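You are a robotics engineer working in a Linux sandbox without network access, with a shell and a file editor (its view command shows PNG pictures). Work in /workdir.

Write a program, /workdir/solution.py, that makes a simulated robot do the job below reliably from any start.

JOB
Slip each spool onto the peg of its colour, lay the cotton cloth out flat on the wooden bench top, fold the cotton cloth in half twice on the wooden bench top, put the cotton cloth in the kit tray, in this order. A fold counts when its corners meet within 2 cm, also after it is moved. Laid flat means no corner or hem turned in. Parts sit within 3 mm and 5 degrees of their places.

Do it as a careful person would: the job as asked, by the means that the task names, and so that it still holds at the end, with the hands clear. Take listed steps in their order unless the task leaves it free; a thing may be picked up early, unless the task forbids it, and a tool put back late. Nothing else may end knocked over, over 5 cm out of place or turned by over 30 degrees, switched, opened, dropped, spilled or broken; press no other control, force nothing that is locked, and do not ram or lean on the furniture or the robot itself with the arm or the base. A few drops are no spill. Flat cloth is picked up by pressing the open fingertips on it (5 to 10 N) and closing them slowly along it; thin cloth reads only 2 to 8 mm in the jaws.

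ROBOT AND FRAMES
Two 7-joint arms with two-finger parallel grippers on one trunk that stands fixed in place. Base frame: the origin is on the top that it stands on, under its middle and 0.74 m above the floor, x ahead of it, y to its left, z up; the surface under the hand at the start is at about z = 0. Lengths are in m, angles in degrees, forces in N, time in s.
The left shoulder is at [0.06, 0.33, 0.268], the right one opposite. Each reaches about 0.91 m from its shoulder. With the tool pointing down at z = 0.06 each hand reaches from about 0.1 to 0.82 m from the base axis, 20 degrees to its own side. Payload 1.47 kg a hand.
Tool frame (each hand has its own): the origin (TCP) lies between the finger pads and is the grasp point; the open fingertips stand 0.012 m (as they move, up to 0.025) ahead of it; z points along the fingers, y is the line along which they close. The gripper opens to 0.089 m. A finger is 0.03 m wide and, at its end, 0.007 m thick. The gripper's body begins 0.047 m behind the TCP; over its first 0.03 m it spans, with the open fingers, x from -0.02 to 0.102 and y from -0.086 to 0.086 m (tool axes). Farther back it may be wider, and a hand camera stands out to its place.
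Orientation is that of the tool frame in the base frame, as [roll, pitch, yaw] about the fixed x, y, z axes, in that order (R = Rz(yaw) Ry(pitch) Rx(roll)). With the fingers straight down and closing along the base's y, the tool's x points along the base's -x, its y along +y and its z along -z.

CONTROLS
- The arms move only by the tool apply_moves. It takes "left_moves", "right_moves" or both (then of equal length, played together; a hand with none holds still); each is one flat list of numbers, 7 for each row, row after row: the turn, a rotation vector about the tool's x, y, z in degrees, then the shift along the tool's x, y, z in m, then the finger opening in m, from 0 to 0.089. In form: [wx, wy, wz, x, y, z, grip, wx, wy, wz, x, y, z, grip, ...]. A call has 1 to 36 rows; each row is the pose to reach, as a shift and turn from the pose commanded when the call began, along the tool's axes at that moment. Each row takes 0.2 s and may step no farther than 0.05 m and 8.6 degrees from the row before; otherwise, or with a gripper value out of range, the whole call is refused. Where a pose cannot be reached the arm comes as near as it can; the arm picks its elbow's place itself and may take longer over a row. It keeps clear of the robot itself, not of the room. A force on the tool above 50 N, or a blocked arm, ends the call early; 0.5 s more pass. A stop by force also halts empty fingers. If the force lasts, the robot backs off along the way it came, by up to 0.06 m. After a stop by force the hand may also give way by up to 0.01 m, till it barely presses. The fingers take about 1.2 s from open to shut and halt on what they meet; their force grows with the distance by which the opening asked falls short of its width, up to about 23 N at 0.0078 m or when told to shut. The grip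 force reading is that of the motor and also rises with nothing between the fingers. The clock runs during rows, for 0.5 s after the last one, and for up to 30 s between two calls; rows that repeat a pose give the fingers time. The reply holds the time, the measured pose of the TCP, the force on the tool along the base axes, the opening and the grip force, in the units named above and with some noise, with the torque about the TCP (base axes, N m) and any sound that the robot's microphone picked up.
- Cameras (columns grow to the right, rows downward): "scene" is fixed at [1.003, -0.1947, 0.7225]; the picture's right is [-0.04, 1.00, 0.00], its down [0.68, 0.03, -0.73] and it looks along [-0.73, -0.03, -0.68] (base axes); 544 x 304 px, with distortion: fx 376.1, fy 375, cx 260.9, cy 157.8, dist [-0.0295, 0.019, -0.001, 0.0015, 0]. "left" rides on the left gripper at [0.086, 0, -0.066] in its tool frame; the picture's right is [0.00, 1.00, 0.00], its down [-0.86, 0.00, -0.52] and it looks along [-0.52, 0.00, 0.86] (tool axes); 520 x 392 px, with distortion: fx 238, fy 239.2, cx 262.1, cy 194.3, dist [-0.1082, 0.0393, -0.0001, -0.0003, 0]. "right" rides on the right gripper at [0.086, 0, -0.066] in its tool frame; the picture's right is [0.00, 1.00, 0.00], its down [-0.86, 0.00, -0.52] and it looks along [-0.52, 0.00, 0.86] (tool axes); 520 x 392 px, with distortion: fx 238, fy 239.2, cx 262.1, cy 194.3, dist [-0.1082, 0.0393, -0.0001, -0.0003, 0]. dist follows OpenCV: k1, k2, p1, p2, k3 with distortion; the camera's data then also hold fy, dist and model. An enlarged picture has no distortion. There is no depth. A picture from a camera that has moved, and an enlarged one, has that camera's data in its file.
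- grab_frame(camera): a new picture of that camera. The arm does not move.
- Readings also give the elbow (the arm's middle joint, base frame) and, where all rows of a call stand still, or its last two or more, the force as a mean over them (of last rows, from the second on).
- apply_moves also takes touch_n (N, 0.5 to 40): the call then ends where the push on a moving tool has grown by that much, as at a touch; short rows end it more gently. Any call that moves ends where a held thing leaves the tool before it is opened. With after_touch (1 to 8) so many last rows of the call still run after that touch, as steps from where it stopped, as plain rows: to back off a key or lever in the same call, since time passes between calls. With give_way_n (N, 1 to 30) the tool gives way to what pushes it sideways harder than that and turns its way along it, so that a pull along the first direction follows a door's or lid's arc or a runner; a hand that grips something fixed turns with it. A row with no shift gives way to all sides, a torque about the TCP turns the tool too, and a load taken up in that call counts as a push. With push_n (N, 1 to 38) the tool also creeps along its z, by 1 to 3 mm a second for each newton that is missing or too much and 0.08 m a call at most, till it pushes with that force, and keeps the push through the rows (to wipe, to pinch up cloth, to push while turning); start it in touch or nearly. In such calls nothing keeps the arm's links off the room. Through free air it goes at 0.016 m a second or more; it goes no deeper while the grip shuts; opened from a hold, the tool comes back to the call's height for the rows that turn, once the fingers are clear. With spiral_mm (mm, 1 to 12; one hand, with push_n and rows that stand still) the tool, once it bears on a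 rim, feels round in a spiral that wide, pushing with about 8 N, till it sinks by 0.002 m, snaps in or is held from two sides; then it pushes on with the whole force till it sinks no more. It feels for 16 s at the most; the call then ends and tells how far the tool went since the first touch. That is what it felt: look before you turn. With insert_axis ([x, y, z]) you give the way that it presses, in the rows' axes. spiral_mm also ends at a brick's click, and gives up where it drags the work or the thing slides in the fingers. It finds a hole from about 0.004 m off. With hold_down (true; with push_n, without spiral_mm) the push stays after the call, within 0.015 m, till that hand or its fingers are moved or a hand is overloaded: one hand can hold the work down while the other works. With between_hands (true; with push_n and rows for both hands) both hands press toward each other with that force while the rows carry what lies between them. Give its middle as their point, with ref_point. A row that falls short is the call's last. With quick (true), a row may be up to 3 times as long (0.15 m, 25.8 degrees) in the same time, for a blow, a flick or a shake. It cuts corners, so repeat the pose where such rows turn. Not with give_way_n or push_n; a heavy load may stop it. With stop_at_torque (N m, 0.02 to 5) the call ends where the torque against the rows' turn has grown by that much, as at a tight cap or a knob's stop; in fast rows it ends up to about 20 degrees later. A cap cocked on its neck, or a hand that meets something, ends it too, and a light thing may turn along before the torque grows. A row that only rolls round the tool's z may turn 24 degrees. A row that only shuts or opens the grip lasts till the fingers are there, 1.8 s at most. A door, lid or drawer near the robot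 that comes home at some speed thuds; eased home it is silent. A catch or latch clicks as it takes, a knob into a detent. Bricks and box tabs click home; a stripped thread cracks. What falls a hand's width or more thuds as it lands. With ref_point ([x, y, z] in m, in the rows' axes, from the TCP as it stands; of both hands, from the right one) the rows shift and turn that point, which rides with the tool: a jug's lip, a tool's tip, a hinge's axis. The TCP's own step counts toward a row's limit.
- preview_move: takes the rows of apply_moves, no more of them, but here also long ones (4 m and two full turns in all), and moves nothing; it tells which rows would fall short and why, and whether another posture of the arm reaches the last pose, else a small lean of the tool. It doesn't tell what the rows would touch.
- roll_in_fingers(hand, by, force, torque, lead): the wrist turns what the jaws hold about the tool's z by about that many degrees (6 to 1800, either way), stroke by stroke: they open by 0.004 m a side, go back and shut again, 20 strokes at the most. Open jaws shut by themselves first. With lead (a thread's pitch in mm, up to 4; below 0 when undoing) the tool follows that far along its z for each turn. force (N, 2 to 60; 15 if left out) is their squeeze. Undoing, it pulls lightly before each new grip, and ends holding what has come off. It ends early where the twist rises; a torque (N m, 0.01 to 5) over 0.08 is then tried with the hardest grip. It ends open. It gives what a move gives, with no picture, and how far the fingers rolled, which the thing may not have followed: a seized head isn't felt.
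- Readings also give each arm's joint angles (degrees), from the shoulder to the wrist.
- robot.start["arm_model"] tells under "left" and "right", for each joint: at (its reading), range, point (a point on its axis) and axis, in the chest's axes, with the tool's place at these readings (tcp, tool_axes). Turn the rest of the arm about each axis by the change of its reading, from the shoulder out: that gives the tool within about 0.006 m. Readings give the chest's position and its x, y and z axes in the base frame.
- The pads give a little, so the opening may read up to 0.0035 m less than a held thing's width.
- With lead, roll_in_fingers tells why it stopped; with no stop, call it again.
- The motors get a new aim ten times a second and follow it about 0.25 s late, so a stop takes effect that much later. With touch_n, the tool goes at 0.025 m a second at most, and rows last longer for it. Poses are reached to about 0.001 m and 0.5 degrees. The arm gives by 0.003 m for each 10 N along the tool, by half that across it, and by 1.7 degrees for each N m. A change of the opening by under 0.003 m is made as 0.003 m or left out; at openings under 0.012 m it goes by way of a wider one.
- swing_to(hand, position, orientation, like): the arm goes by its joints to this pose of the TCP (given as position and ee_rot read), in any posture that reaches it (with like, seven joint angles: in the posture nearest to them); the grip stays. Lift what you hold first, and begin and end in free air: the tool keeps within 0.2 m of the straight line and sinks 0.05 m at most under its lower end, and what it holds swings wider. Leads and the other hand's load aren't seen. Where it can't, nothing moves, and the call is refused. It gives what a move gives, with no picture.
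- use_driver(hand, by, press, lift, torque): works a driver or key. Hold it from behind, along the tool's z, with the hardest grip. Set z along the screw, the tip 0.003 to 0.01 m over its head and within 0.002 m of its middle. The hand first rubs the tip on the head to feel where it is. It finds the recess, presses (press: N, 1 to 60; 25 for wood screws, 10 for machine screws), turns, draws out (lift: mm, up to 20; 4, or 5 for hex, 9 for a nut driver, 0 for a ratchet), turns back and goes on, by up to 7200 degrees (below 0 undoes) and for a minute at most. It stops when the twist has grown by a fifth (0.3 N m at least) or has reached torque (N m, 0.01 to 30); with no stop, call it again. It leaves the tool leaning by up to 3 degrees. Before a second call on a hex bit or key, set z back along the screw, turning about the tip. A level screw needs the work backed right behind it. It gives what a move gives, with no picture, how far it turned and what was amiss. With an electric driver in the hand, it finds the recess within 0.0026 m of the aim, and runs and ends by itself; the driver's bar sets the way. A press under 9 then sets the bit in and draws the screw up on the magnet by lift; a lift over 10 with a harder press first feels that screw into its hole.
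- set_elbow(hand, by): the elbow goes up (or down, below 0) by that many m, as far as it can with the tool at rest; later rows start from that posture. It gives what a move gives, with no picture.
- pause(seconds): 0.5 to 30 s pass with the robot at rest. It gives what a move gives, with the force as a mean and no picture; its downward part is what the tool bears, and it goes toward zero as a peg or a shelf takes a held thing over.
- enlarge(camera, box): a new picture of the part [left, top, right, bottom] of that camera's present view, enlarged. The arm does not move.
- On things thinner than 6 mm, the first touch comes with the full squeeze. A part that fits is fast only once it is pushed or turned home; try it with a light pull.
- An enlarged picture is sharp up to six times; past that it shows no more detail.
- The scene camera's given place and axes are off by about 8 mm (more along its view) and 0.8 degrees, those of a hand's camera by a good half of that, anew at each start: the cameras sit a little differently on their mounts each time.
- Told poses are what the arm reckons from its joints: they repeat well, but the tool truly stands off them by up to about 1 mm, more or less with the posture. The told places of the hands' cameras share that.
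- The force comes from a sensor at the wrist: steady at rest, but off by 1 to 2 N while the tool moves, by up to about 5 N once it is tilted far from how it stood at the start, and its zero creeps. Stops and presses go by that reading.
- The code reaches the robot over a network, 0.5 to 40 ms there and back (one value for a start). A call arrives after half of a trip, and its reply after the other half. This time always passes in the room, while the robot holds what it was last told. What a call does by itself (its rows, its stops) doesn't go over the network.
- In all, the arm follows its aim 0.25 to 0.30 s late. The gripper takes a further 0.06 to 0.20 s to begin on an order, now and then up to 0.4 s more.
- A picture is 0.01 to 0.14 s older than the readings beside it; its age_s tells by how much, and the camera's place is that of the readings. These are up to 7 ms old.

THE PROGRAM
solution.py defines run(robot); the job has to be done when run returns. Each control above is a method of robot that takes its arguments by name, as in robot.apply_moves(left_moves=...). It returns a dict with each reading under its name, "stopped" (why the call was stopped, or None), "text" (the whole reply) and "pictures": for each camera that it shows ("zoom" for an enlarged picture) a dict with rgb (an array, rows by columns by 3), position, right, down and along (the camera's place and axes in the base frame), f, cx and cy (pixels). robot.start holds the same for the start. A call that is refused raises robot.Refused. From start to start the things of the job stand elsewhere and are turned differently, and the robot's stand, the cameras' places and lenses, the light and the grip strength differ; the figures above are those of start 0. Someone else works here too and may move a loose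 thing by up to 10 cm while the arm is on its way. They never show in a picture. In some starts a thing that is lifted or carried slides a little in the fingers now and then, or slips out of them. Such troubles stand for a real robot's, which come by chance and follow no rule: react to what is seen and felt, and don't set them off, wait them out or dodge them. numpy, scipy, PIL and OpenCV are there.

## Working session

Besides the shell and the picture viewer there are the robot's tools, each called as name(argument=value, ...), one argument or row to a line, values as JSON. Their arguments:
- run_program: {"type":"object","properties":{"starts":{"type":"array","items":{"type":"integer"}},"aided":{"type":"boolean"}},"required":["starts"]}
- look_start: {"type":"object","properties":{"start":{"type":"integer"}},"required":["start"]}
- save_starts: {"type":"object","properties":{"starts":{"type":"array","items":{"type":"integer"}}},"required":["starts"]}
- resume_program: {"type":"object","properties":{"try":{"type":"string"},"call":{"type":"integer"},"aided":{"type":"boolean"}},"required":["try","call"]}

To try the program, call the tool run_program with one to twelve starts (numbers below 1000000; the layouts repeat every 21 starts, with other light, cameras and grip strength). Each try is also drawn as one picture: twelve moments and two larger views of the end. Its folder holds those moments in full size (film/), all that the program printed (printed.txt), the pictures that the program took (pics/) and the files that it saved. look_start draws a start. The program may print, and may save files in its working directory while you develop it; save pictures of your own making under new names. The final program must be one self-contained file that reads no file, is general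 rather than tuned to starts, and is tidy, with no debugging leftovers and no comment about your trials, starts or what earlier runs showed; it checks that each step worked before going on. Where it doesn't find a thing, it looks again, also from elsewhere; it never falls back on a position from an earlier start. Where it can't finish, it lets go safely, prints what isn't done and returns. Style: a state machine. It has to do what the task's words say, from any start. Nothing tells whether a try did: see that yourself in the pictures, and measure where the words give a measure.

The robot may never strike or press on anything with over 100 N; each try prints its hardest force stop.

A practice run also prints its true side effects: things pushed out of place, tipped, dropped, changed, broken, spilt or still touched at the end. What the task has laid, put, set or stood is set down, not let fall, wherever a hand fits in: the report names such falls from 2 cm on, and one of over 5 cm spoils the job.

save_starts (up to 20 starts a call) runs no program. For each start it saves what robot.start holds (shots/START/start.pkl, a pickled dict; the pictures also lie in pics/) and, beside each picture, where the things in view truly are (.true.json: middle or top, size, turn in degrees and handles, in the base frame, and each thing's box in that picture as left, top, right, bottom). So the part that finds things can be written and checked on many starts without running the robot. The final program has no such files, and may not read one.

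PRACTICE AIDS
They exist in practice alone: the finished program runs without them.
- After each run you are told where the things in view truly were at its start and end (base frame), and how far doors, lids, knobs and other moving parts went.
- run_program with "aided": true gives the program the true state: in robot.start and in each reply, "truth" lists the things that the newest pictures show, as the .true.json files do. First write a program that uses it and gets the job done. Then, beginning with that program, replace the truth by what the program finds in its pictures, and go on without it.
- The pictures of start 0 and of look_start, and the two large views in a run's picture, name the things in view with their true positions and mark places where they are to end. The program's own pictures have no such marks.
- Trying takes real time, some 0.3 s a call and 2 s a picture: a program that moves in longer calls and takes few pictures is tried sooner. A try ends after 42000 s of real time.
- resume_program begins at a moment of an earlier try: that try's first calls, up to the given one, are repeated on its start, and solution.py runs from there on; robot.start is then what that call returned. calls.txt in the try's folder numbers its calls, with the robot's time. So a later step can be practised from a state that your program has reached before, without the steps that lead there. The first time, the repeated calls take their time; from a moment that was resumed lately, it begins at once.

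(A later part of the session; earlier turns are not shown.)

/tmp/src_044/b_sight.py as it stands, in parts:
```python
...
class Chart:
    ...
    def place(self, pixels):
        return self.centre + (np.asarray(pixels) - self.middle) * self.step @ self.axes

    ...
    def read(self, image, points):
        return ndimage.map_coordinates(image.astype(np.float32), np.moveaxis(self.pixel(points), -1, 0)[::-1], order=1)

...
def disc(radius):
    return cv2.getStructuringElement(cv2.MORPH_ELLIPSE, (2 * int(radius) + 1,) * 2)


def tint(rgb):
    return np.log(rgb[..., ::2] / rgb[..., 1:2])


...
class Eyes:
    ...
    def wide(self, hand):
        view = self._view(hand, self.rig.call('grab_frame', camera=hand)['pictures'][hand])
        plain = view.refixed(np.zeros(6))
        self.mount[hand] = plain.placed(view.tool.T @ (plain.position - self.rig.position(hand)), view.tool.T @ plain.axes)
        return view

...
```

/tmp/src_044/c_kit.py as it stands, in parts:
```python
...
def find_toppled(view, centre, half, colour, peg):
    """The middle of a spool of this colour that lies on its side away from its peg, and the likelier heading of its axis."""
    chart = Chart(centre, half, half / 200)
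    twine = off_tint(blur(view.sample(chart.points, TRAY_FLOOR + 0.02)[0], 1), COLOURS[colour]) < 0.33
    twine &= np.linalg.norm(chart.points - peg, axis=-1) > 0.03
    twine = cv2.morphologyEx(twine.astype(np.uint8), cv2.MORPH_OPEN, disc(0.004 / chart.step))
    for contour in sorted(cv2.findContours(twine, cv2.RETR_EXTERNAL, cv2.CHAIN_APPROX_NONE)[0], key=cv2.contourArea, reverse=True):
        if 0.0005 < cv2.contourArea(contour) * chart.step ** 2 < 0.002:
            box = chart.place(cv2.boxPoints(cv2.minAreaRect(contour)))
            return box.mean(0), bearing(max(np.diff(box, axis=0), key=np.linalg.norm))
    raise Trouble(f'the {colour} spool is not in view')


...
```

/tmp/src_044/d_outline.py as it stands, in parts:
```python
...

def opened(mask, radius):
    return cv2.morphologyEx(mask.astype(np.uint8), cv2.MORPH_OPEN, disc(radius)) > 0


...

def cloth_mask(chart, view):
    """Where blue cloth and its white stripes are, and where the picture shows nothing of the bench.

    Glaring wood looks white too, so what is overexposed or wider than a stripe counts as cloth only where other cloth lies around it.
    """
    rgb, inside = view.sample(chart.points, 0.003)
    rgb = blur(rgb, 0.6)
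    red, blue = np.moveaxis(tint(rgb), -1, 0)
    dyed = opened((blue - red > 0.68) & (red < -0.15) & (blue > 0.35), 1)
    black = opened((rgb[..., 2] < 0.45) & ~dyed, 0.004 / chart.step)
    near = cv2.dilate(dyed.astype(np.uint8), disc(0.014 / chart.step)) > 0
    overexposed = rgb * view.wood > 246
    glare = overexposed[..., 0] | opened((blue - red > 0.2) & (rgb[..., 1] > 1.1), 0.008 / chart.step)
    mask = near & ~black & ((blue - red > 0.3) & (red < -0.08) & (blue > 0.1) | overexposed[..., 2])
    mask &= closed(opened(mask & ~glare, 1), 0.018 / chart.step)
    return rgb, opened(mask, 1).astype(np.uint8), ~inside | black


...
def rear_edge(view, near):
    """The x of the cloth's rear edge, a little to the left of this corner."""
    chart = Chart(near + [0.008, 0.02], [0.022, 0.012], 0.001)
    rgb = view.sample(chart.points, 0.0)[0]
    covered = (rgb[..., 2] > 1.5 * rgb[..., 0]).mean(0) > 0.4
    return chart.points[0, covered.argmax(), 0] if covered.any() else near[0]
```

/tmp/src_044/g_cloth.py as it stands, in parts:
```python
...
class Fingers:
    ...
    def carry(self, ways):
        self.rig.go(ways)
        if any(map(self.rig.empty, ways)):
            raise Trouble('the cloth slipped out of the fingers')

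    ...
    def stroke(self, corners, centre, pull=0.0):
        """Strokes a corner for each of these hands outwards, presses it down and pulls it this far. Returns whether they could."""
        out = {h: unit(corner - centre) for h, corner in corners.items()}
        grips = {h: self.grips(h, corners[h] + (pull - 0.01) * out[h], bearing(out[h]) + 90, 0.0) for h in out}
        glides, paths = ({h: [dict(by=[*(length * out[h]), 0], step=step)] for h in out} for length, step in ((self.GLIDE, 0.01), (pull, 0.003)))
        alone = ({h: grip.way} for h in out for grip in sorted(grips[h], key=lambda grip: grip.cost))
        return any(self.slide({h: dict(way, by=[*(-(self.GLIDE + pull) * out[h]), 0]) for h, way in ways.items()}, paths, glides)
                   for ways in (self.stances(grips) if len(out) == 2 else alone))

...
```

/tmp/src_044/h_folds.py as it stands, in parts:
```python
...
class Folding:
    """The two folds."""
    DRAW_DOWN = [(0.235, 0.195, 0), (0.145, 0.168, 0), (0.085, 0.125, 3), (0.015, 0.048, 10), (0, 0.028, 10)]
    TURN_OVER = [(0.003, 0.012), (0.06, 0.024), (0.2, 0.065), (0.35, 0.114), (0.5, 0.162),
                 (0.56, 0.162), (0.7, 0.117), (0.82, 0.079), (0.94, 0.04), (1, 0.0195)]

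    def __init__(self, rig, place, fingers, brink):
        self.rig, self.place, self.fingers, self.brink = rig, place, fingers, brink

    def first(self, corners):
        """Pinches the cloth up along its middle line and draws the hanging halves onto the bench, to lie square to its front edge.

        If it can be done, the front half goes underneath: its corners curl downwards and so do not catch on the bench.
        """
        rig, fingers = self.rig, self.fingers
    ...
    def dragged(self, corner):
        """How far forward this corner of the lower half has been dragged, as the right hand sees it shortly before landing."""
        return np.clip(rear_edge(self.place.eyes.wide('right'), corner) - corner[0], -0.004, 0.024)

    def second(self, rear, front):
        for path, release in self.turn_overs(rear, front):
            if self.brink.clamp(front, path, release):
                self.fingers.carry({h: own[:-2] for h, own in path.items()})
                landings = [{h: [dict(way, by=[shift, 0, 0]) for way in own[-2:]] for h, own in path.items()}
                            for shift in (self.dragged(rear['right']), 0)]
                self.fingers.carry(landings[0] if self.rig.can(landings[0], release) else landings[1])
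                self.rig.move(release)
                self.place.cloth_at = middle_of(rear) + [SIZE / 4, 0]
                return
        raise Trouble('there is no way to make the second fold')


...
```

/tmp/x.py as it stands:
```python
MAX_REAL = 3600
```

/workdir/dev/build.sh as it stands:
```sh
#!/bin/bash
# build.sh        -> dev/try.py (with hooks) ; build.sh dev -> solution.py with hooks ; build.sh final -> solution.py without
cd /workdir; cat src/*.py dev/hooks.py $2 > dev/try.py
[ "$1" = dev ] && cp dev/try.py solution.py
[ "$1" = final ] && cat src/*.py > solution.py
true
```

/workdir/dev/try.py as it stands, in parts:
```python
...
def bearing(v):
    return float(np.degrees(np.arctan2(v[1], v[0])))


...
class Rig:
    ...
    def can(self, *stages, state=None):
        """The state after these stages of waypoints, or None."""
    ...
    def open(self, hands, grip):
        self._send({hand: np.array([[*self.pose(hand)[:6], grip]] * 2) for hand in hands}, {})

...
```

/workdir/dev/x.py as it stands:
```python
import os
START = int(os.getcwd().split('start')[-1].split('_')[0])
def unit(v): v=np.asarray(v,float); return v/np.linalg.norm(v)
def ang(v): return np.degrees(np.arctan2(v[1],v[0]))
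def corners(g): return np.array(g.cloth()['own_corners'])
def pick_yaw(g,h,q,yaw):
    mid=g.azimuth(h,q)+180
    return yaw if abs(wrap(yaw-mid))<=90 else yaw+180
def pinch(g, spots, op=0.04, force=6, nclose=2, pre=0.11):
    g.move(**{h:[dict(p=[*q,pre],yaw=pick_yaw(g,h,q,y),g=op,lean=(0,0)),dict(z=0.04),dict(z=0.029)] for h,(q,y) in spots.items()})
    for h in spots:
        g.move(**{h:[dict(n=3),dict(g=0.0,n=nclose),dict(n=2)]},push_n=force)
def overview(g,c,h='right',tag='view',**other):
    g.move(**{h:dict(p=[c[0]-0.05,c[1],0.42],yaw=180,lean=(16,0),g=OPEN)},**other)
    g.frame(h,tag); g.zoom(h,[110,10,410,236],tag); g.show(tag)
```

```bash
cd /workdir && grep -n -B8 -A32 "left the tool" runs/044_start143/log.txt | head -90 | cut -c1-260
```

```text
12-  [16] t=22.8 l p=[0.3806, 0.2772, 0.3672] o=[170, 2, -1] F=[0.0, 0.1, -0.2] w=0.0887 gf=0.1 j=[21, -31, -8, 123, -4, 86, 4]  
13-  [16] t=22.8 r p=[0.4777, -0.3681, 0.2696] o=[175, 0, 0] F=[-0.2, -0.1, -0.3] w=0.0887 gf=0.1 j=[10, -12, -14, 122, -3, 69, 2]  
14-  [18] t=24.2 r swing p=[0.4782, -0.3666, 0.2694] o=[175, 0, 0] F=[-0.4, 0.2, 0.1] w=0.0887 gf=0.1 j=[-4, -11, -2, 122, 0, 69, 0]  
15-  [19] t=25.6 l swing p=[0.271, 0.3459, 0.1593] o=[-176, -22, -2] F=[-0.1, 0.4, 1.1] w=0.0887 gf=0.0 j=[-4, -28, 0, 153, 0, 77, 0]  
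16-  [20] t=26.9 l p=[0.2719, 0.3453, 0.1473] o=[-176, -16, -1] F=[0.0, 0.2, 0.8] w=0.056 gf=0.1 j=[-4, -33, 0, 159, 0, 70, 0]  
17-  [22] t=28.2 l p=[0.2695, 0.3457, 0.0795] o=[-176, -12, -1] F=[-0.3, 0.1, 0.4] w=0.056 gf=0.1 j=[-4, -28, 0, 168, 0, 52, 0]  
18-  [23] t=29.9 l p=[0.271, 0.3455, 0.0518] o=[-176, -12, -1] F=[-0.2, 0.2, 0.5] w=0.056 gf=0.1 j=[-4, -21, 0, 170, 0, 44, 0] touch_n=7 
19-  [24] t=31.3 l p=[0.2709, 0.3455, 0.0518] o=[-176, -12, -1] F=[0.0, 0.0, 0.7] w=0.034 gf=26.9 j=[-4, -22, 0, 170, 0, 44, 0]  
20:  [25] t=33.4 l p=[0.4818, 0.2532, 0.1157] o=[170, -12, 2] F=[-0.2, 0.2, 0.2] w=0.0005 gf=1.5 j=[4, 10, 6, 123, -1, 60, 1]  STOP stopped in row 7 (left hand): the held thing left the tool; the commanded pose is now the measured one
21-  [26] t=34.9 l p=[0.4817, 0.2535, 0.1157] o=[170, -12, 2] F=[-0.2, 0.4, 0.1] w=0.056 gf=0.0 j=[4, 10, 6, 123, -1, 59, 1]  
22:TROUBLE stopped in row 7 (left hand): the held thing left the tool; the commanded pose is now the measured one ['mount_spools:1953', 'mount:1194', 'deliver:1207', 'go:349'] lwall-5
23-TRUE trouble call 26 [[195, -486, 18], [284, -458, 36], [349, -481, 3], [255, -304, 1]] open 0.23 top 0.073 spread [95, 200]
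24:mount_spools: stopped in row 7 (left hand): the held thing left the tool; the commanded pose is now the measured one
25-  [27] t=35.7 l p=[0.4819, 0.2535, 0.1295] o=[170, -12, 2] F=[-0.1, 0.2, 0.3] w=0.056 gf=0.1 j=[4, 8, 6, 122, -1, 62, 1]  
26-STATE mount_spools t 35.7 real 48
27-  [28] t=38.2 l p=[0.3873, 0.2716, 0.3677] o=[170, 1, 0] F=[0.2, 0.3, -0.2] w=0.0887 gf=0.2 j=[4, -29, 4, 121, 2, 86, -3]  
28-  [30] t=40.6 l swing p=[0.2645, 0.2157, 0.1604] o=[151, -16, 9] F=[-0.3, 0.3, 0.6] w=0.0887 gf=0.1 j=[30, -27, 0, 152, 0, 73, 0]  
29-  [31] t=41.7 l p=[0.2644, 0.2146, 0.1473] o=[150, -4, 2] F=[0.1, 0.2, 0.2] w=0.0555 gf=0.0 j=[30, -41, 0, 164, 0, 60, 0]  
30-  [33] t=43.0 l p=[0.2632, 0.2152, 0.0798] o=[150, 0, 0] F=[0.2, 0.1, 0.2] w=0.0555 gf=0.1 j=[29, -34, 0, 174, 0, 40, 0]  
31-  [34] t=44.8 l p=[0.2634, 0.2154, 0.0518] o=[151, 0, 0] F=[-0.1, -0.1, -0.1] w=0.0555 gf=0.1 j=[29, -27, 0, 176, 0, 31, 0] touch_n=7 
32-  [35] t=46.9 l p=[0.2635, 0.2154, 0.0518] o=[151, 0, 0] F=[-0.1, 0.0, 0.5] w=0.034 gf=26.8 j=[29, -27, 0, 176, 0, 30, 0]  
33-  [36] t=49.8 l p=[0.4733, 0.3744, 0.1156] o=[-174, 0, 0] F=[0.1, 0.2, 0.2] w=0.034 gf=26.8 j=[9, -1, -15, 138, 0, 42, 0]  
34-  [38] t=51.8 l p=[0.4745, 0.3741, 0.1126] o=[-174, 0, 0] F=[0.1, 0.0, -0.2] w=0.034 gf=27.0 j=[9, 0, -15, 137, 0, 43, 0]  
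35-  [39] t=55.8 l p=[0.475, 0.3746, 0.0521] o=[-174, 0, 0] F=[-0.2, 0.0, 0.7] w=0.034 gf=26.6 j=[8, 9, -14, 140, 4, 32, -3] touch_n=3 STOP stopped in row 16 (left hand): the force on the tool changed by as much as was asked; the commanded pose now l
36-SLIP_ON (True_, [474.3, 374.4], 0, (0.0401))
37-  [40] t=57.0 l p=[0.475, 0.3746, 0.052] o=[-174, 0, 0] F=[0.1, 0.0, 0.0] w=0.0447 gf=0.2 j=[8, 9, -14, 140, 4, 32, -3]  
38-  [41] t=58.1 l p=[0.4744, 0.375, 0.1162] o=[-174, 0, 0] F=[0.1, 0.3, -0.1] w=0.0447 gf=0.0 j=[9, 0, -15, 137, 0, 43, 0]  
39-  [42] t=60.2 l p=[0.364, 0.2295, 0.1471] o=[162, 0, 0] F=[0.1, 0.1, -0.2] w=0.056 gf=0.0 j=[20, -23, -2, 154, -1, 49, 1]  
40-  [44] t=61.4 l p=[0.3632, 0.2294, 0.0803] o=[162, 0, 0] F=[0.2, -0.1, -0.2] w=0.056 gf=0.1 j=[20, -13, -2, 158, -1, 34, 1]  
41-  [45] t=63.2 l p=[0.3638, 0.2287, 0.0536] o=[162, 0, 0] F=[0.2, -0.9, 3.0] w=0.0565 gf=0.1 j=[20, -8, -2, 160, -1, 28, 1] touch_n=7 
42-  [46] t=65.3 l p=[0.3628, 0.2295, 0.0524] o=[162, 0, 0] F=[1.1, 0.0, 2.6] w=0.0328 gf=27.4 j=[20, -8, -2, 160, -1, 28, 0]  
43-  [47] t=67.8 l p=[0.4765, 0.3139, 0.1151] o=[178, 0, 0] F=[-0.1, -0.1, -0.2] w=0.0328 gf=26.9 j=[12, 0, -10, 137, 0, 43, 0]  
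44-  [49] t=69.9 l p=[0.4778, 0.315, 0.1119] o=[178, 0, 0] F=[-0.1, -0.1, -0.3] w=0.0328 gf=27.0 j=[12, 0, -10, 137, 0, 42, 0]  
45-  [50] t=73.9 l p=[0.4774, 0.3149, 0.0526] o=[178, 0, 0] F=[-0.2, 0.1, 0.5] w=0.0328 gf=27.1 j=[11, 9, -9, 140, 3, 32, -2] touch_n=3 STOP stopped in row 16 (left hand): the force on the tool changed by as much as was asked; the commanded pose now l
46-SLIP_ON (True_, [477.2, 314.3], 0, (0.0406))
47-  [51] t=75.0 l p=[0.4774, 0.3149, 0.0525] o=[178, 0, 0] F=[0.2, 0.0, -0.1] w=0.0452 gf=0.1 j=[11, 9, -9, 140, 3, 32, -2]  
48-  [52] t=76.0 l p=[0.4772, 0.3145, 0.1159] o=[178, 0, 0] F=[-0.1, 0.0, -0.3] w=0.0452 gf=0.1 j=[11, 0, -9, 137, 0, 43, 0]  
49-  [53] t=77.3 l p=[0.369, 0.3257, 0.1468] o=[179, 0, 0] F=[0.1, -0.1, -0.1] w=0.0555 gf=0.1 j=[9, -26, -8, 156, -5, 50, 4]  
50-  [55] t=78.5 l p=[0.3695, 0.3245, 0.0803] o=[179, 0, 0] F=[0.0, -0.1, 0.1] w=0.0555 gf=0.0 j=[10, -15, -9, 160, -4, 35, 3]  
51-  [56] t=80.3 l p=[0.3694, 0.3246, 0.0514] o=[179, 0, 0] F=[-0.2, -0.2, -0.2] w=0.0555 gf=0.0 j=[10, -9, -10, 161, -3, 28, 2] touch_n=7 
52-  [57] t=81.6 l p=[0.3697, 0.3244, 0.0519] o=[179, 0, 0] F=[0.1, 0.0, 0.4] w=0.034 gf=26.7 j=[10, -9, -9, 161, -4, 28, 3]  
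53-  [58] t=83.5 l p=[0.4819, 0.1942, 0.1163] o=[162, 0, 0] F=[0.1, 0.1, -0.3] w=0.034 gf=26.9 j=[19, 4, -1, 132, 0, 44, 0]  
54-  [60] t=84.8 l p=[0.4821, 0.1952, 0.112] o=[162, 0, 0] F=[0.1, 0.1, -0.2] w=0.034 gf=27.3 j=[18, 5, -1, 132, 0, 43, 0]  
55-  [61] t=88.9 l p=[0.4826, 0.1947, 0.0519] o=[162, 0, 0] F=[-0.1, 0.2, 0.7] w=0.034 gf=27.1 j=[18, 13, -1, 134, 1, 33, 0] touch_n=3 STOP stopped in row 16 (left hand): the force on the tool changed by as much as was asked; the commanded pose now l
56-SLIP_ON (True_, [482.5, 194.3], 0, (0.0399))
```

```bash
cd /workdir && python3 - <<'EOF'
def sub(p,a,b):
    s=open(p).read(); assert s.count(a)==1,(p,a,s.count(a)); open(p,'w').write(s.replace(a,b))
sub('src/h_folds.py','''rear_edge(self.place.eyes.wide('right'), corner) - corner[0], -0.004, 0.024)''','''rear_edge(self.place.eyes.wide('right'), corner) - corner[0], 0.0, 0.022)''')
sub('src/h_folds.py','''for shift in (self.dragged(rear['right']), 0)]''','''for shift in (self.SLUMP + self.dragged(rear['right']), self.SLUMP, 0)]''')
sub('src/h_folds.py','''self.fingers.carry(landings[0] if self.rig.can(landings[0], release) else landings[1])''','''self.fingers.carry(next((landing for landing in landings if self.rig.can(landing, release)), landings[-1]))''')
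sub('src/h_folds.py','''(0.94, 0.04), (1, 0.0195)]
''','''(0.94, 0.04), (1, 0.0195)]
    SLUMP = 0.004
''')
sub('src/g_cloth.py','''bearing(out[h]) + 90, 0.0) for h in out}''','''bearing(out[h]) + 90, 0.0, (0, 60, -60)) for h in out}''')
sub('src/c_kit.py','''    twine &= np.linalg.norm(chart.points - peg, axis=-1) > 0.03
    twine = cv2.morphologyEx(twine.astype(np.uint8), cv2.MORPH_OPEN, disc(0.004 / chart.step))
''','''    twine = opened(twine & (np.linalg.norm(chart.points - peg, axis=-1) > 0.03), 0.004 / chart.step).astype(np.uint8)
''')
s=open('src/d_outline.py').read()
a=s.index('def opened('); b=s.index('def cloth_mask(')
helpers=s[a:b]; open('src/d_outline.py','w').write(s[:a]+s[b:])
sub('src/b_sight.py','def tint(rgb):',helpers+'def tint(rgb):')
EOF
dev/build.sh x; timeout 560 dev/dryall.sh 0 63 1 6 15 17; grep -h STROKE /tmp/start0/log.txt /tmp/start63/log.txt /tmp/start6/log.txt; grep -h "cpu" /tmp/start0/log.txt
```

```text
0 VMME.Sd.S.h.m.1.b.2.r.b.T.F sim 348.7 cpu 20 The job is done.
1 VMME.S.h.m.1.b.2.r.b.T.F sim 322.2 cpu 18 The job is done.
6 VMME.Sd.S.h.m.1.b.2.r.b.T.F sim 354.1 cpu 22 The job is done.
15 VMME.S.h.m.1.b.2.r.b.T.F sim 332.4 cpu 23 The job is done.
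17 VMME.S.h.m.1.b.2.r.b.T.F sim 344.9 cpu 18 The job is done.
63 VMME.Sd.S.h.m.1.b.2.r.b.T.F sim 354.6 cpu 21 The job is done.
STROKE (True, {'left': [250, -200], 'right': [606, -554]}, 'pull', 0, '')
STROKE (True, {'left': [605, -200], 'right': [250, -554]}, 'pull', 2, '')
STROKE (True, {'left': [250, -200], 'right': [606, -554]}, 'pull', 0, '')
STROKE (True, {'left': [605, -200], 'right': [251, -554]}, 'pull', 3, '')
STROKE (True, {'left': [555, 100], 'right': [201, -254]}, 'pull', 0, '')
STROKE (True, {'left': [201, 100], 'right': [555, -254]}, 'pull', 2, '')
```

```bash
cd /workdir && dev/build.sh dev /tmp/x.py && rm -rf /tmp/src_045 && cp -r src /tmp/src_045
```

```text
(no output)
```

run_program(
  starts=[148,149,171,151,152,153,154,159,161,166,314,168],
  aided=true,
)

```text
start 148: the program ran to its end; ended at 359 s after 191 calls; force stops 0; side effects: none; picture: runs/045_start148/film.png
truly, at the start (base frame, m): twine spool middle [0.298, 0.312, 0.027], turned 86.0 degrees; twine spool middle [0.398, 0.315, 0.027], turned 86.0 degrees; twine spool middle [0.316, 0.441, 0.027], turned 86.0 degrees; twine spool middle [0.414, 0.41, 0.027], turned 86.0 degrees; cotton cloth middle [0.325, -0.259, 0.025], its own corners [[0.236, -0.337, 0.003], [0.325, -0.317, 0.025], [0.4, -0.356, 0.001], [0.31, -0.148, 0.001]], 26% lying open; wooden bench top top [0.218, 0.23, 0.0], turned 90.0 degrees; kit tray top [0.36, 0.368, 0.006], turned -94.0 degrees; kit tray middle [0.391, 0.366, 0.025], turned -94.0 degrees
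truly, at the end (base frame, m): twine spool middle [0.526, 0.444, 0.027], turned 105.0 degrees; twine spool middle [0.522, 0.384, 0.027], turned 95.0 degrees; twine spool middle [0.518, 0.325, 0.027], turned 63.0 degrees; twine spool middle [0.513, 0.265, 0.027], turned 67.0 degrees; cotton cloth middle [0.349, 0.37, 0.009], its own corners [[0.269, 0.457, 0.009], [0.266, 0.457, 0.008], [0.272, 0.456, 0.007], [0.269, 0.455, 0.009]], 26% lying open; wooden bench top top [0.218, 0.23, 0.0], turned 90.0 degrees; kit tray top [0.361, 0.366, 0.006], turned -94.0 degrees; kit tray middle [0.393, 0.364, 0.025], turned -94.0 degrees

start 149: the program ran to its end; ended at 587 s after 298 calls; force stops 0; side effects: none; picture: runs/045_start149/film.png
truly, at the start (base frame, m): twine spool middle [0.406, 0.414, 0.027], turned -5.0 degrees; twine spool middle [0.407, 0.313, 0.027], turned -5.0 degrees; twine spool middle [0.535, 0.392, 0.027], turned -5.0 degrees; twine spool middle [0.501, 0.295, 0.027], turned -5.0 degrees; cotton cloth middle [0.31, -0.317, 0.024], its own corners [[0.234, -0.409, 0.004], [0.303, -0.358, 0.022], [0.433, -0.393, 0.01], [0.286, -0.225, 0.001]], 25% lying open; wooden bench top top [0.218, 0.18, 0.0], turned 90.0 degrees; kit tray top [0.461, 0.35, 0.006], turned 175.0 degrees; kit tray middle [0.458, 0.319, 0.025], turned 175.0 degrees
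truly, at the end (base frame, m): twine spool middle [0.536, 0.179, 0.027], turned -34.0 degrees; twine spool middle [0.477, 0.184, 0.027], turned -21.0 degrees; twine spool middle [0.417, 0.19, 0.027], turned -36.0 degrees; twine spool middle [0.357, 0.196, 0.027], turned -25.0 degrees; cotton cloth middle [0.452, 0.349, 0.009], its own corners [[0.378, 0.438, 0.008], [0.374, 0.438, 0.007], [0.378, 0.44, 0.007], [0.377, 0.437, 0.009]], 26% lying open; wooden bench top top [0.218, 0.18, 0.0], turned 90.0 degrees; kit tray top [0.461, 0.346, 0.006], turned 175.0 degrees; kit tray middle [0.458, 0.314, 0.025], turned 175.0 degrees

start 171: the program ran to its end; ended at 1693 s after 909 calls; force stops 0; side effects: none; picture: runs/045_start171/film.png
truly, at the start (base frame, m): twine spool middle [0.243, 0.301, 0.027], turned 67.0 degrees; twine spool middle [0.339, 0.271, 0.027], turned 67.0 degrees; twine spool middle [0.303, 0.417, 0.027], turned 67.0 degrees; twine spool middle [0.385, 0.354, 0.027], turned 67.0 degrees; cotton cloth middle [0.315, -0.363, 0.024], its own corners [[0.258, -0.474, 0.001], [0.327, -0.406, 0.024], [0.368, -0.386, 0.001], [0.221, -0.314, 0.001]], 21% lying open; wooden bench top top [0.218, 0.18, 0.0], turned 90.0 degrees; kit tray top [0.32, 0.333, 0.006], turned -113.0 degrees; kit tray middle [0.349, 0.321, 0.025], turned -113.0 degrees
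truly, at the end (base frame, m): twine spool middle [0.503, 0.342, 0.027], turned 78.0 degrees; twine spool middle [0.479, 0.287, 0.027], turned 74.0 degrees; twine spool middle [0.455, 0.232, 0.027], turned 34.0 degrees; twine spool middle [0.429, 0.177, 0.027], turned 42.0 degrees; cotton cloth middle [0.427, -0.096, 0.002], its own corners [[0.252, 0.083, 0.001], [0.251, -0.274, 0.001], [0.604, -0.265, 0.005], [0.608, 0.073, 0.001]], 98% lying open; wooden bench top top [0.218, 0.18, 0.0], turned 90.0 degrees; kit tray top [0.322, 0.324, 0.006], turned -114.0 degrees; kit tray middle [0.35, 0.311, 0.025], turned -114.0 degrees

start 151: the program ran to its end; ended at 449 s after 230 calls; force stops 0; side effects: none; picture: runs/045_start151/film.png
truly, at the start (base frame, m): twine spool middle [0.316, 0.303, 0.027], turned 78.0 degrees; twine spool middle [0.416, 0.292, 0.027], turned 78.0 degrees; twine spool middle [0.354, 0.428, 0.027], turned 78.0 degrees; twine spool middle [0.446, 0.383, 0.027], turned 78.0 degrees; cotton cloth middle [0.266, -0.302, 0.022], its own corners [[0.166, -0.359, 0.002], [0.271, -0.348, 0.001], [0.345, -0.41, 0.001], [0.275, -0.192, 0.001]], 29% lying open; kit tray top [0.386, 0.35, 0.006], turned -102.0 degrees; kit tray middle [0.417, 0.343, 0.025], turned -102.0 degrees
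truly, at the end (base frame, m): twine spool middle [0.56, 0.406, 0.027], turned 92.0 degrees; twine spool middle [0.548, 0.346, 0.027], turned 85.0 degrees; twine spool middle [0.534, 0.288, 0.027], turned 53.0 degrees; twine spool middle [0.522, 0.228, 0.027], turned 58.0 degrees; cotton cloth middle [0.375, 0.356, 0.009], its own corners [[0.313, 0.446, 0.007], [0.307, 0.446, 0.01], [0.31, 0.447, 0.011], [0.324, 0.445, 0.019]], 26% lying open; wooden bench top top [0.218, 0.18, 0.0], turned 90.0 degrees; kit tray top [0.386, 0.35, 0.006], turned -102.0 degrees; kit tray middle [0.417, 0.344, 0.025], turned -102.0 degrees

start 152: the program ran to its end; ended at 1234 s after 633 calls; force stops 0; side effects: none; picture: runs/045_start152/film.png
truly, at the start (base frame, m): twine spool middle [0.446, 0.281, 0.027], turned -173.0 degrees; twine spool middle [0.423, 0.378, 0.027], turned -173.0 degrees; twine spool middle [0.316, 0.273, 0.027], turned -173.0 degrees; twine spool middle [0.328, 0.376, 0.027], turned -173.0 degrees; cotton cloth middle [0.253, -0.3, 0.022], its own corners [[0.219, -0.426, 0.018], [0.294, -0.336, 0.008], [0.326, -0.326, 0.008], [0.195, -0.239, 0.001]], 23% lying open; wooden bench top top [0.218, 0.23, 0.0], turned 90.0 degrees; kit tray top [0.379, 0.331, 0.006], turned 7.0 degrees; kit tray middle [0.375, 0.362, 0.025], turned 7.0 degrees
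truly, at the end (base frame, m): twine spool middle [0.271, 0.477, 0.027], turned -131.0 degrees; twine spool middle [0.331, 0.484, 0.027], turned -157.0 degrees; twine spool middle [0.391, 0.491, 0.027], turned -137.0 degrees; twine spool middle [0.45, 0.498, 0.027], turned -165.0 degrees; cotton cloth middle [0.551, -0.079, 0.003], its own corners [[0.649, -0.013, -0.012], [0.636, -0.007, 0.002], [0.647, -0.012, -0.001], [0.651, -0.014, -0.005]], 26% lying open; wooden bench top top [0.218, 0.23, 0.0], turned 90.0 degrees; kit tray top [0.38, 0.33, 0.006], turned 7.0 degrees; kit tray middle [0.376, 0.362, 0.025], turned 7.0 degrees

start 153: the program ran to its end; ended at 643 s after 331 calls; force stops 0; side effects: none; picture: runs/045_start153/film.png
truly, at the start (base frame, m): twine spool middle [0.376, 0.237, 0.027], turned 150.0 degrees; twine spool middle [0.416, 0.329, 0.027], turned 150.0 degrees; twine spool middle [0.268, 0.31, 0.027], turned 150.0 degrees; twine spool middle [0.339, 0.385, 0.027], turned 150.0 degrees; cotton cloth middle [0.23, -0.342, 0.025], its own corners [[0.204, -0.465, 0.001], [0.276, -0.387, 0.001], [0.287, -0.361, 0.003], [0.178, -0.259, 0.001]], 24% lying open; kit tray top [0.352, 0.318, 0.006], turned -30.0 degrees; kit tray middle [0.368, 0.345, 0.025], turned -30.0 degrees
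truly, at the end (base frame, m): twine spool middle [0.353, 0.503, 0.027], turned -164.0 degrees; twine spool middle [0.405, 0.473, 0.027], turned 173.0 degrees; twine spool middle [0.458, 0.443, 0.027], turned 172.0 degrees; twine spool middle [0.51, 0.414, 0.027], turned 149.0 degrees; cotton cloth middle [0.349, 0.335, 0.009], its own corners [[0.314, 0.446, 0.011], [0.322, 0.449, 0.009], [0.32, 0.449, 0.01], [0.318, 0.448, 0.012]], 26% lying open; wooden bench top top [0.167, 0.18, 0.0], turned 90.0 degrees; kit tray top [0.353, 0.32, 0.006], turned -30.0 degrees; kit tray middle [0.369, 0.347, 0.025], turned -30.0 degrees

start 154: the program ran to its end; ended at 382 s after 196 calls; force stops 0; side effects: none; picture: runs/045_start154/film.png
truly, at the start (base frame, m): twine spool middle [0.463, 0.205, 0.027], turned -132.0 degrees; twine spool middle [0.382, 0.264, 0.027], turned -132.0 degrees; twine spool middle [0.369, 0.114, 0.027], turned -132.0 degrees; twine spool middle [0.311, 0.2, 0.027], turned -132.0 degrees; cotton cloth middle [0.285, -0.361, 0.022], its own corners [[0.199, -0.453, 0.001], [0.303, -0.394, 0.001], [0.412, -0.392, 0.008], [0.206, -0.273, 0.001]], 29% lying open; wooden bench top top [0.218, 0.13, 0.0], turned 90.0 degrees; kit tray top [0.38, 0.199, 0.006], turned 48.0 degrees; kit tray middle [0.356, 0.22, 0.025], turned 48.0 degrees
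truly, at the end (base frame, m): twine spool middle [0.2, 0.235, 0.027], turned -147.0 degrees; twine spool middle [0.241, 0.279, 0.027], turned -136.0 degrees; twine spool middle [0.28, 0.325, 0.027], turned -98.0 degrees; twine spool middle [0.32, 0.369, 0.027], turned -95.0 degrees; cotton cloth middle [0.37, 0.203, 0.009], its own corners [[0.365, 0.319, 0.008], [0.361, 0.32, 0.007], [0.364, 0.321, 0.007], [0.362, 0.318, 0.008]], 26% lying open; wooden bench top top [0.218, 0.13, 0.0], turned 90.0 degrees; kit tray top [0.379, 0.197, 0.006], turned 49.0 degrees; kit tray middle [0.355, 0.218, 0.025], turned 49.0 degrees

start 159: the program ran to its end; ended at 360 s after 190 calls; force stops 0; side effects: none; picture: runs/045_start159/film.png
truly, at the start (base frame, m): twine spool middle [0.453, 0.334, 0.027], turned -102.0 degrees; twine spool middle [0.353, 0.344, 0.027], turned -102.0 degrees; twine spool middle [0.417, 0.208, 0.027], turned -102.0 degrees; twine spool middle [0.324, 0.253, 0.027], turned -102.0 degrees; cotton cloth middle [0.312, -0.343, 0.026], its own corners [[0.224, -0.427, 0.013], [0.313, -0.405, 0.001], [0.407, -0.431, 0.004], [0.303, -0.241, 0.001]], 24% lying open; wooden bench top top [0.218, 0.18, 0.0], turned 90.0 degrees; kit tray top [0.384, 0.287, 0.006], turned 78.0 degrees; kit tray middle [0.353, 0.293, 0.025], turned 78.0 degrees
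truly, at the end (base frame, m): twine spool middle [0.214, 0.223, 0.027], turned -137.0 degrees; twine spool middle [0.225, 0.282, 0.027], turned -120.0 degrees; twine spool middle [0.237, 0.341, 0.027], turned -75.0 degrees; twine spool middle [0.249, 0.4, 0.027], turned -62.0 degrees; cotton cloth middle [0.373, 0.28, 0.009], its own corners [[0.314, 0.383, 0.01], [0.308, 0.381, 0.01], [0.311, 0.38, 0.007], [0.313, 0.379, 0.011]], 26% lying open; wooden bench top top [0.218, 0.18, 0.0], turned 90.0 degrees; kit tray top [0.387, 0.282, 0.006], turned 79.0 degrees; kit tray middle [0.356, 0.288, 0.025], turned 79.0 degrees

start 161: the program ran to its end; ended at 366 s after 192 calls; force stops 0; side effects: none; picture: runs/045_start161/film.png
truly, at the start (base frame, m): twine spool middle [0.331, 0.387, 0.027], turned 12.0 degrees; twine spool middle [0.361, 0.292, 0.027], turned 12.0 degrees; twine spool middle [0.46, 0.405, 0.027], turned 12.0 degrees; twine spool middle [0.456, 0.302, 0.027], turned 12.0 degrees; cotton cloth middle [0.286, -0.321, 0.022], its own corners [[0.246, -0.44, 0.001], [0.325, -0.354, 0.001], [0.424, -0.346, 0.023], [0.196, -0.218, 0.001]], 28% lying open; wooden bench top top [0.218, 0.13, 0.0], turned 90.0 degrees; kit tray top [0.401, 0.343, 0.006], turned -168.0 degrees; kit tray middle [0.408, 0.312, 0.025], turned -168.0 degrees
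truly, at the end (base frame, m): twine spool middle [0.523, 0.205, 0.027], turned -15.0 degrees; twine spool middle [0.465, 0.193, 0.027], turned 0.0 degrees; twine spool middle [0.406, 0.18, 0.027], turned -22.0 degrees; twine spool middle [0.347, 0.169, 0.027], turned -13.0 degrees; cotton cloth middle [0.394, 0.348, 0.009], its own corners [[0.289, 0.403, 0.008], [0.295, 0.406, 0.008], [0.296, 0.406, 0.007], [0.291, 0.405, 0.008]], 26% lying open; wooden bench top top [0.218, 0.13, 0.0], turned 90.0 degrees; kit tray top [0.402, 0.342, 0.006], turned -168.0 degrees; kit tray middle [0.408, 0.311, 0.025], turned -168.0 degrees

start 166: the program ran to its end; ended at 357 s after 191 calls; force stops 0; side effects: none; picture: runs/045_start166/film.png
truly, at the start (base frame, m): twine spool middle [0.308, 0.254, 0.027], turned 75.0 degrees; twine spool middle [0.407, 0.237, 0.027], turned 75.0 degrees; twine spool middle [0.353, 0.377, 0.027], turned 75.0 degrees; twine spool middle [0.442, 0.326, 0.027], turned 75.0 degrees; cotton cloth middle [0.301, -0.375, 0.021], its own corners [[0.231, -0.491, 0.01], [0.314, -0.42, 0.018], [0.417, -0.435, 0.001], [0.249, -0.281, 0.001]], 29% lying open; wooden bench top top [0.218, 0.13, 0.0], turned 90.0 degrees; kit tray top [0.381, 0.296, 0.006], turned -106.0 degrees; kit tray middle [0.411, 0.288, 0.025], turned -106.0 degrees
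truly, at the end (base frame, m): twine spool middle [0.56, 0.341, 0.027], turned 92.0 degrees; twine spool middle [0.544, 0.282, 0.027], turned 84.0 degrees; twine spool middle [0.527, 0.224, 0.027], turned 53.0 degrees; twine spool middle [0.511, 0.167, 0.027], turned 55.0 degrees; cotton cloth middle [0.375, 0.303, 0.009], its own corners [[0.314, 0.407, 0.008], [0.314, 0.403, 0.007], [0.317, 0.403, 0.007], [0.316, 0.405, 0.009]], 26% lying open; wooden bench top top [0.218, 0.13, 0.0], turned 90.0 degrees; kit tray top [0.383, 0.296, 0.006], turned -106.0 degrees; kit tray middle [0.413, 0.288, 0.025], turned -106.0 degrees

start 314: the program ran to its end; ended at 361 s after 190 calls; force stops 0; side effects: none; picture: runs/045_start314/film.png
truly, at the start (base frame, m): twine spool middle [0.507, 0.232, 0.027], turned 170.0 degrees; twine spool middle [0.514, 0.332, 0.027], turned 170.0 degrees; twine spool middle [0.38, 0.264, 0.027], turned 170.0 degrees; twine spool middle [0.422, 0.358, 0.027], turned 170.0 degrees; cotton cloth middle [0.284, -0.3, 0.026], its own corners [[0.187, -0.368, 0.001], [0.284, -0.344, 0.02], [0.389, -0.386, 0.002], [0.233, -0.181, 0.001]], 28% lying open; wooden bench top top [0.218, 0.18, 0.0], turned 90.0 degrees; kit tray top [0.458, 0.3, 0.006], turned -10.0 degrees; kit tray middle [0.463, 0.331, 0.025], turned -10.0 degrees
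truly, at the end (base frame, m): twine spool middle [0.398, 0.473, 0.027], turned -154.0 degrees; twine spool middle [0.457, 0.462, 0.027], turned -172.0 degrees; twine spool middle [0.517, 0.451, 0.027], turned -164.0 degrees; twine spool middle [0.575, 0.441, 0.027], turned 177.0 degrees; cotton cloth middle [0.453, 0.309, 0.009], its own corners [[0.386, 0.405, 0.008], [0.381, 0.405, 0.007], [0.391, 0.405, 0.007], [0.378, 0.401, 0.009]], 26% lying open; wooden bench top top [0.218, 0.18, 0.0], turned 90.0 degrees; kit tray top [0.459, 0.301, 0.006], turned -10.0 degrees; kit tray middle [0.464, 0.332, 0.025], turned -10.0 degrees

start 168: the program ran to its end; ended at 581 s after 321 calls; force stops 0; side effects: none; picture: runs/045_start168/film.png
truly, at the start (base frame, m): twine spool middle [0.4, 0.128, 0.027], turned -14.0 degrees; twine spool middle [0.386, 0.028, 0.027], turned -14.0 degrees; twine spool middle [0.524, 0.087, 0.027], turned -14.0 degrees; twine spool middle [0.476, -0.004, 0.027], turned -14.0 degrees; cotton cloth middle [0.205, -0.63, 0.023], its own corners [[0.118, -0.717, 0.009], [0.224, -0.697, 0.001], [0.267, -0.711, 0.032], [0.175, -0.555, 0.001]], 27% lying open; kit tray top [0.444, 0.057, 0.006], turned 166.0 degrees; kit tray middle [0.437, 0.026, 0.025], turned 166.0 degrees
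truly, at the end (base frame, m): twine spool middle [0.492, -0.122, 0.027], turned -29.0 degrees; twine spool middle [0.435, -0.107, 0.027], turned -28.0 degrees; twine spool middle [0.376, -0.094, 0.027], turned -39.0 degrees; twine spool middle [0.318, -0.079, 0.027], turned -33.0 degrees; cotton cloth middle [0.433, 0.066, 0.009], its own corners [[0.367, 0.159, 0.01], [0.372, 0.167, 0.007], [0.368, 0.163, 0.009], [0.368, 0.16, 0.009]], 26% lying open; wooden bench top top [0.217, -0.12, 0.0], turned 90.0 degrees; kit tray top [0.443, 0.054, 0.006], turned 166.0 degrees; kit tray middle [0.436, 0.023, 0.025], turned 166.0 degrees
```

```bash
cd /workdir; python3 dev/seq.py 045; python3 dev/layers.py 045; python3 dev/f2.py 045; grep -H TROUBLE runs/045_*/log.txt | cut -c1-250
```

```text
148 M M [73:0.26] L0(#0:2.2 H0.30,334) [92:0.81] h [105:1.0] sm [122:1.0] F1 [134:0.5/9] b [141:0.52/13] F2 [160:0.27/4] R [169:0.26/4] b [176:0.25/6] STOW [190:0.26/6] FIN t 357.0 real 683 

149 M M [76:0.25] L0(#0:1.6 H0.20,270) [95:0.54] L0(#0:2.1 H0.23,306) [113:0.62] L0(fresh0:1.6 H0.17,242) [136:0.35] L180(#0:1.8 H0.26,292) [155:0.63] L180(#0:2.9 H0.29,328) [169:0.75] h [182:1.0] L0(#0:1.5 H0.27,326) [200:0.81] h [213:1.0] sm [230:1.0] F1 [242:0.49/3] b [249:0.52/4] F2 [267:0.27/7] R [276:0.26/4] b [283:0.27/5] STOW [297:0.26/4] FIN t 585.2 real 1250 

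151 M M [71:0.29] L0(#0:2.3 H0.20,251) [90:0.54] L0(#0:2.2 H0.27,279) [109:0.7] L180(#0:2.1 H0.27,307) [128:0.71] h [141:1.0] sm [158:1.0] F1 [174:0.51/16] b [181:0.52/25] F2 [199:0.27/11] R [208:0.27/10] b [215:0.25/21] STOW [229:0.26/19] FIN t 447.3 real 877 

152 M M [76:0.23] d(0.13) [88:0.47] L180(#3:0.8 H0.28,239) [110:0.58] L180(#0:2.2 H0.26,267) [131:0.52] L0(fresh1:1.6 H0.22,253) [152:0.48] L180(#0:2.7 H0.27,297) [172:0.64] L0(#3:1.5 H0.17,304) [192:0.45] L180(#0:2.9 H0.29,320) [208:0.79] h [221:0.97] L180(#0:2.6 H0.28,305) [241:0.74] h [254:0.99] sm [271:1.0] F1 [287:0.5/50] b [294:0.5/50] b [301:0.5/50] b [308:0.5/50] b [315:0.5/50] b [322:0.5/50] b [329:0.5/50] b [336:0.5/49] b [343:0.5/49] b [350:0.5/49] b [357:0.5/49] b [364:0.5/49] b [371:0.49/50] b [378:0.5/49] b [385:0.5/49] F2 [404:0.25/50] R [413:0.27/57] h [425:0.28] L180(#3:2.4 H0.16,138) [447:0.25] L0(fresh0:4.6 H0.13,340) [468:0.4] L180(#0:2.1 H0.29,294) [489:0.78] h [502:0.97] sm [519:1.0] F1 [535:0.5/7] b [542:0.51/7] b [549:0.51/6] b [556:0.51/6] b [563:0.51/6] b [570:0.52/7] b [577:0.52/6] F2 [596:0.25/9] R [605:0.27/21] b [612:0.26/22] b [619:0.27/21] b [626:0.26/21] b [633:0.26/20] t 1232.2 real 2398 

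153 M M [72:0.24] L0(#1:1.4 H0.11,350) [90:0.34] L180(#0:1.5 H0.28,302) [113:0.7] h [126:0.95] L180(#0:2.5 H0.28,290) [145:0.51] L180(#0:2.3 H0.31,303) [163:0.66] h [176:0.97] L0(#0:2.6 H0.28,310) [195:0.77] h [208:1.0] L0(#0:1.6 H0.30,329) [226:0.8] h [239:1.0] sm [260:1.0] F1 [272:0.49/6] b [279:0.5/6] F2 [297:0.27/10] R [307:0.26/12] b [314:0.25/14] STOW [330:0.26/9] FIN t 640.3 real 1369 

154 M M [77:0.29] L0(#0:2.3 H0.31,320) [91:0.8] h [104:0.98] sm [121:0.99] F1 [137:0.51/2] b [144:0.5/5] F2 [162:0.24/8] R [172:0.26/6] b [179:0.26/5] STOW [195:0.26/4] FIN t 379.6 real 704 

159 M M [74:0.24] L0(#0:1.8 H0.28,345) [92:0.76] h [105:1.0] sm [122:1.0] F1 [134:0.5/9] b [141:0.5/17] F2 [159:0.27/11] R [168:0.26/8] b [175:0.27/9] STOW [189:0.26/6] FIN t 358.4 real 659 

161 M M [72:0.28] L0(#0:2.1 H0.30,326) [90:0.8] h [103:0.99] sm [120:1.0] F1 [136:0.49/3] b [143:0.51/6] F2 [161:0.27/5] R [170:0.26/6] b [177:0.24/8] STOW [191:0.26/8] FIN t 363.6 real 678 

166 M M [71:0.29] L0(#0:2.6 H0.30,323) [89:0.77] h [102:0.98] sm [119:1.0] F1 [135:0.5/5] b [142:0.52/12] F2 [160:0.27/6] R [169:0.26/5] b [176:0.25/7] STOW [190:0.26/5] FIN t 354.6 real 685 

168 M M [79:0.27] d(0.61) [91:0.49] L0(#1:1.4 H0.20,267) [110:0.44] L180(#0:2.0 H0.32,252) [125:0.69] h [138:0.98] h [151:0.98] sm !<stopped in row 6 (left hand): the arm was blo> [168:0.98] sm !<stopped in row 6 (left hand): the arm was blo> [185:0.98] sm !<stopped in row 6 (left hand): the arm was blo> [202:0.98] L0(#0:0.5 H0.29,329) [216:0.82] h [229:0.99] sm [246:1.0] F1 [262:0.52/3] b [269:0.52/3] F2 [285:0.26/5] R [297:0.25/9] b [304:0.26/13] STOW [320:0.26/10] FIN t 577.9 real 1040 

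171 M M [78:0.21] d(0.12) [88:0.27] L0(fresh0:1.6 H0.12,287) [107:0.32] L180(#0:1.5 H0.08,279) [126:0.36] L0(fresh0:1.6 H0.07,213) [145:0.31] L180(#0:1.5 H0.13,348) [163:0.33] L0(fresh0:1.6 H0.15,221) [182:0.36] L180(#0:2.9 H0.26,328) [200:0.64] h [213:0.96] L0(#0:3.6 H0.27,325) [231:0.79] h [244:0.96] L0(#0:1.6 H0.27,318) [262:0.8] h [275:0.97] sm [292:0.99] L0(#0:0.8 H0.28,322) [310:0.79] h [323:0.97] sm [344:0.97] L0(#0:0.7 H0.28,329) [362:0.79] h [375:0.98] sm [392:0.97] L0(#0:0.6 H0.27,319) [410:0.8] h [423:0.97] sm [440:0.97] L0(#0:1.2 H0.28,325) [458:0.84] h [471:0.98] sm [488:0.99] L0(#0:0.7 H0.28,325) [506:0.8] h [519:0.97] sm [536:0.97] L0(#0:0.6 H0.27,330) [554:0.77] h [567:0.97] sm [584:0.98] L0(#0:0.7 H0.28,333) [598:0.8] h [611:0.97] L0(#0:0.8 H0.27,329) [629:0.79] h [642:0.98] sm [659:0.98] L0(#0:0.8 H0.28,332) [673:0.79] h [686:0.98] L0(#0:0.7 H0.27,327) [704:0.79] h [717:0.99] sm [734:0.97] L0(#0:0.6 H0.27,318) [752:0.8] h [765:0.98] sm [786:0.98] L0(#0:1.2 H0.28,328) [804:0.83] h [817:0.97] sm [834:0.98] L0(#0:0.8 H0.28,326) [852:0.8] h [865:0.96] sm [882:0.97] L0(#0:0.7 H0.27,347) [896:0.81] h [909:0.98] t 1684.1 real 3085 

314 M M [73:0.28] L0(#0:3.2 H0.30,336) [92:0.81] h [105:0.99] sm [122:0.99] F1 [134:0.5/8] b [141:0.5/9] F2 [159:0.26/10] R [168:0.26/16] b [175:0.24/16] STOW [189:0.26/14] FIN t 359.1 real 661 

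045_148 ord3012 d=2,3 F2 [-2,0,-2] top15 (rccw) R [-3,-1,-3] b [-3,0,-3] S 6
045_149 ord3012 d=1,2 F2 [-2,4,3] top16 (rccw) R [-2,2,-2] b [-2,2,-2] S 4
045_151 ord3210 d=0,-4 F2 [-1,-1,-2] top16 (rccw) R [0,0,-2] b [11,11,11] S 17
045_152 ord0321 d=7,5 F2 [-2,0,-7] top16 (rccw) R [0,-5,-16] b [0,-3,-15] b [1,-3,-14] b [0,-4,-15] b [2,-2,-13]
045_153 ord0321 d=6,4 F2 [-3,-6,-10] top16 (rccw) R [-3,-6,-12] b [-4,-6,-12] S 9
045_154 ord3012 d=-1,0 F2 [1,4,6] top17 (rccw) R [1,4,1] b [1,3,1] S 4
045_159 ord3012 d=-3,0 F2 [3,7,7] top16 (rccw) R [3,7,4] b [3,6,6] S 6
045_161 ord3012 d=-2,-2 F2 [1,-4,-2] top15 (rccw) R [1,-5,-5] b [1,-4,-3] S 8
045_166 ord3012 d=-2,-2 F2 [2,0,1] top16 (rccw) R [2,0,-2] b [1,1,-1] S 5
045_168 ord0321 d=3,-1 F2 [-2,1,2] top18 (rccw) R [-2,-1,-7] b [1,2,-3] S 9
045_171 
045_314 ord3012 d=5,3 F2 [-6,-4,-10] top24 (rccw) R [-6,-4,-15] b [-4,-3,-13] S 14
045_148 r rear pre 1,3 k82 1,3 post 1,3 drag 0.0 | front assumed 26 true 26,22 z [8, -4] clamped 26,22 w [25, 21] | landed 7,6 post 1,3 err 0.0
045_149 r rear pre 3,4 k82 3,4 post 2,4 drag 0.0 | front assumed 23 true 24,21 z [-6, -6] clamped 25,22 w [22, 19] | landed 6,3 post -2,-1 err -4.5
045_151 r rear pre -2,-2 k82 15,14 post 8,9 drag 12.0 | front assumed 23 true 17,18 z [16, -9] clamped 19,21 w [23, 19] | landed 25,17 post 9,10 err 1.0
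045_152 r rear pre 0,32 k82 13,45 post 11,44 drag 10.0 | front assumed 24 true 20,24 z [8, -6] clamped 22,25 w [23, 23] | landed 22,12 post 10,9 err -18.0
045_152 r rear pre 0,6 k82 0,6 post 0,2 drag 0.0 | front assumed 19 true 21,16 z [6, 4] clamped 20,16 w [23, 23] | landed 7,6 post 0,7 err 2.5
045_153 r rear pre -1,5 k82 -1,5 post -1,2 drag 0.0 | front assumed 28 true 24,20 z [3, 2] clamped 24,19 w [22, 22] | landed 13,12 post 5,9 err 6.5
045_154 r rear pre 1,0 k82 4,3 post 4,3 drag 1.0 | front assumed 25 true 27,25 z [-3, -7] clamped 27,26 w [23, 19] | landed 8,2 post 0,-2 err -4.5
045_159 r rear pre 3,0 k82 4,0 post 3,0 drag 0.0 | front assumed 26 true 27,24 z [7, -9] clamped 27,26 w [23, 21] | landed 7,1 post -4,-4 err -5.5
045_161 r rear pre -2,-3 k82 -2,-3 post -2,-3 drag 0.0 | front assumed 25 true 23,23 z [-2, -8] clamped 23,24 w [25, 21] | landed 13,6 post 2,0 err 3.5
045_166 r rear pre 0,-1 k82 8,6 post 8,6 drag 9.0 | front assumed 22 true 21,22 z [5, -7] clamped 22,24 w [25, 25] | landed 17,10 post 8,7 err 0.5
045_168 r rear pre 0,3 k82 0,2 post -1,1 drag 0.0 | front assumed 26 true 25,26 z [1, 0] clamped 25,24 w [25, 25] | landed 7,2 post -2,-3 err -2.5
045_314 r rear pre -1,4 k82 -2,4 post -2,4 drag 1.0 | front assumed 25 true 23,19 z [9, 1] clamped 23,18 w [23, 23] | landed 12,12 post 2,8 err 4.0
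runs/045_start168/log.txt:TROUBLE stopped in row 6 (left hand): the arm was blocked (arm near the other arm); the commanded pose is now the measured one ['smooth:1998', 'smooth:1626', 'g:2143', 'stroke:1392', '<genexpr>:1392', 'slide:1381', 'go:349']
runs/045_start168/log.txt:TROUBLE stopped in row 6 (left hand): the arm was blocked (arm near the other arm); the commanded pose is now the measured one ['smooth:1998', 'smooth:1626', 'g:2143', 'stroke:1392', '<genexpr>:1392', 'slide:1381', 'go:349']
runs/045_start168/log.txt:TROUBLE stopped in row 6 (left hand): the arm was blocked (arm near the other arm); the commanded pose is now the measured one ['smooth:1998', 'smooth:1626', 'g:2143', 'stroke:1392', '<genexpr>:1392', 'slide:1381', 'go:349']
```

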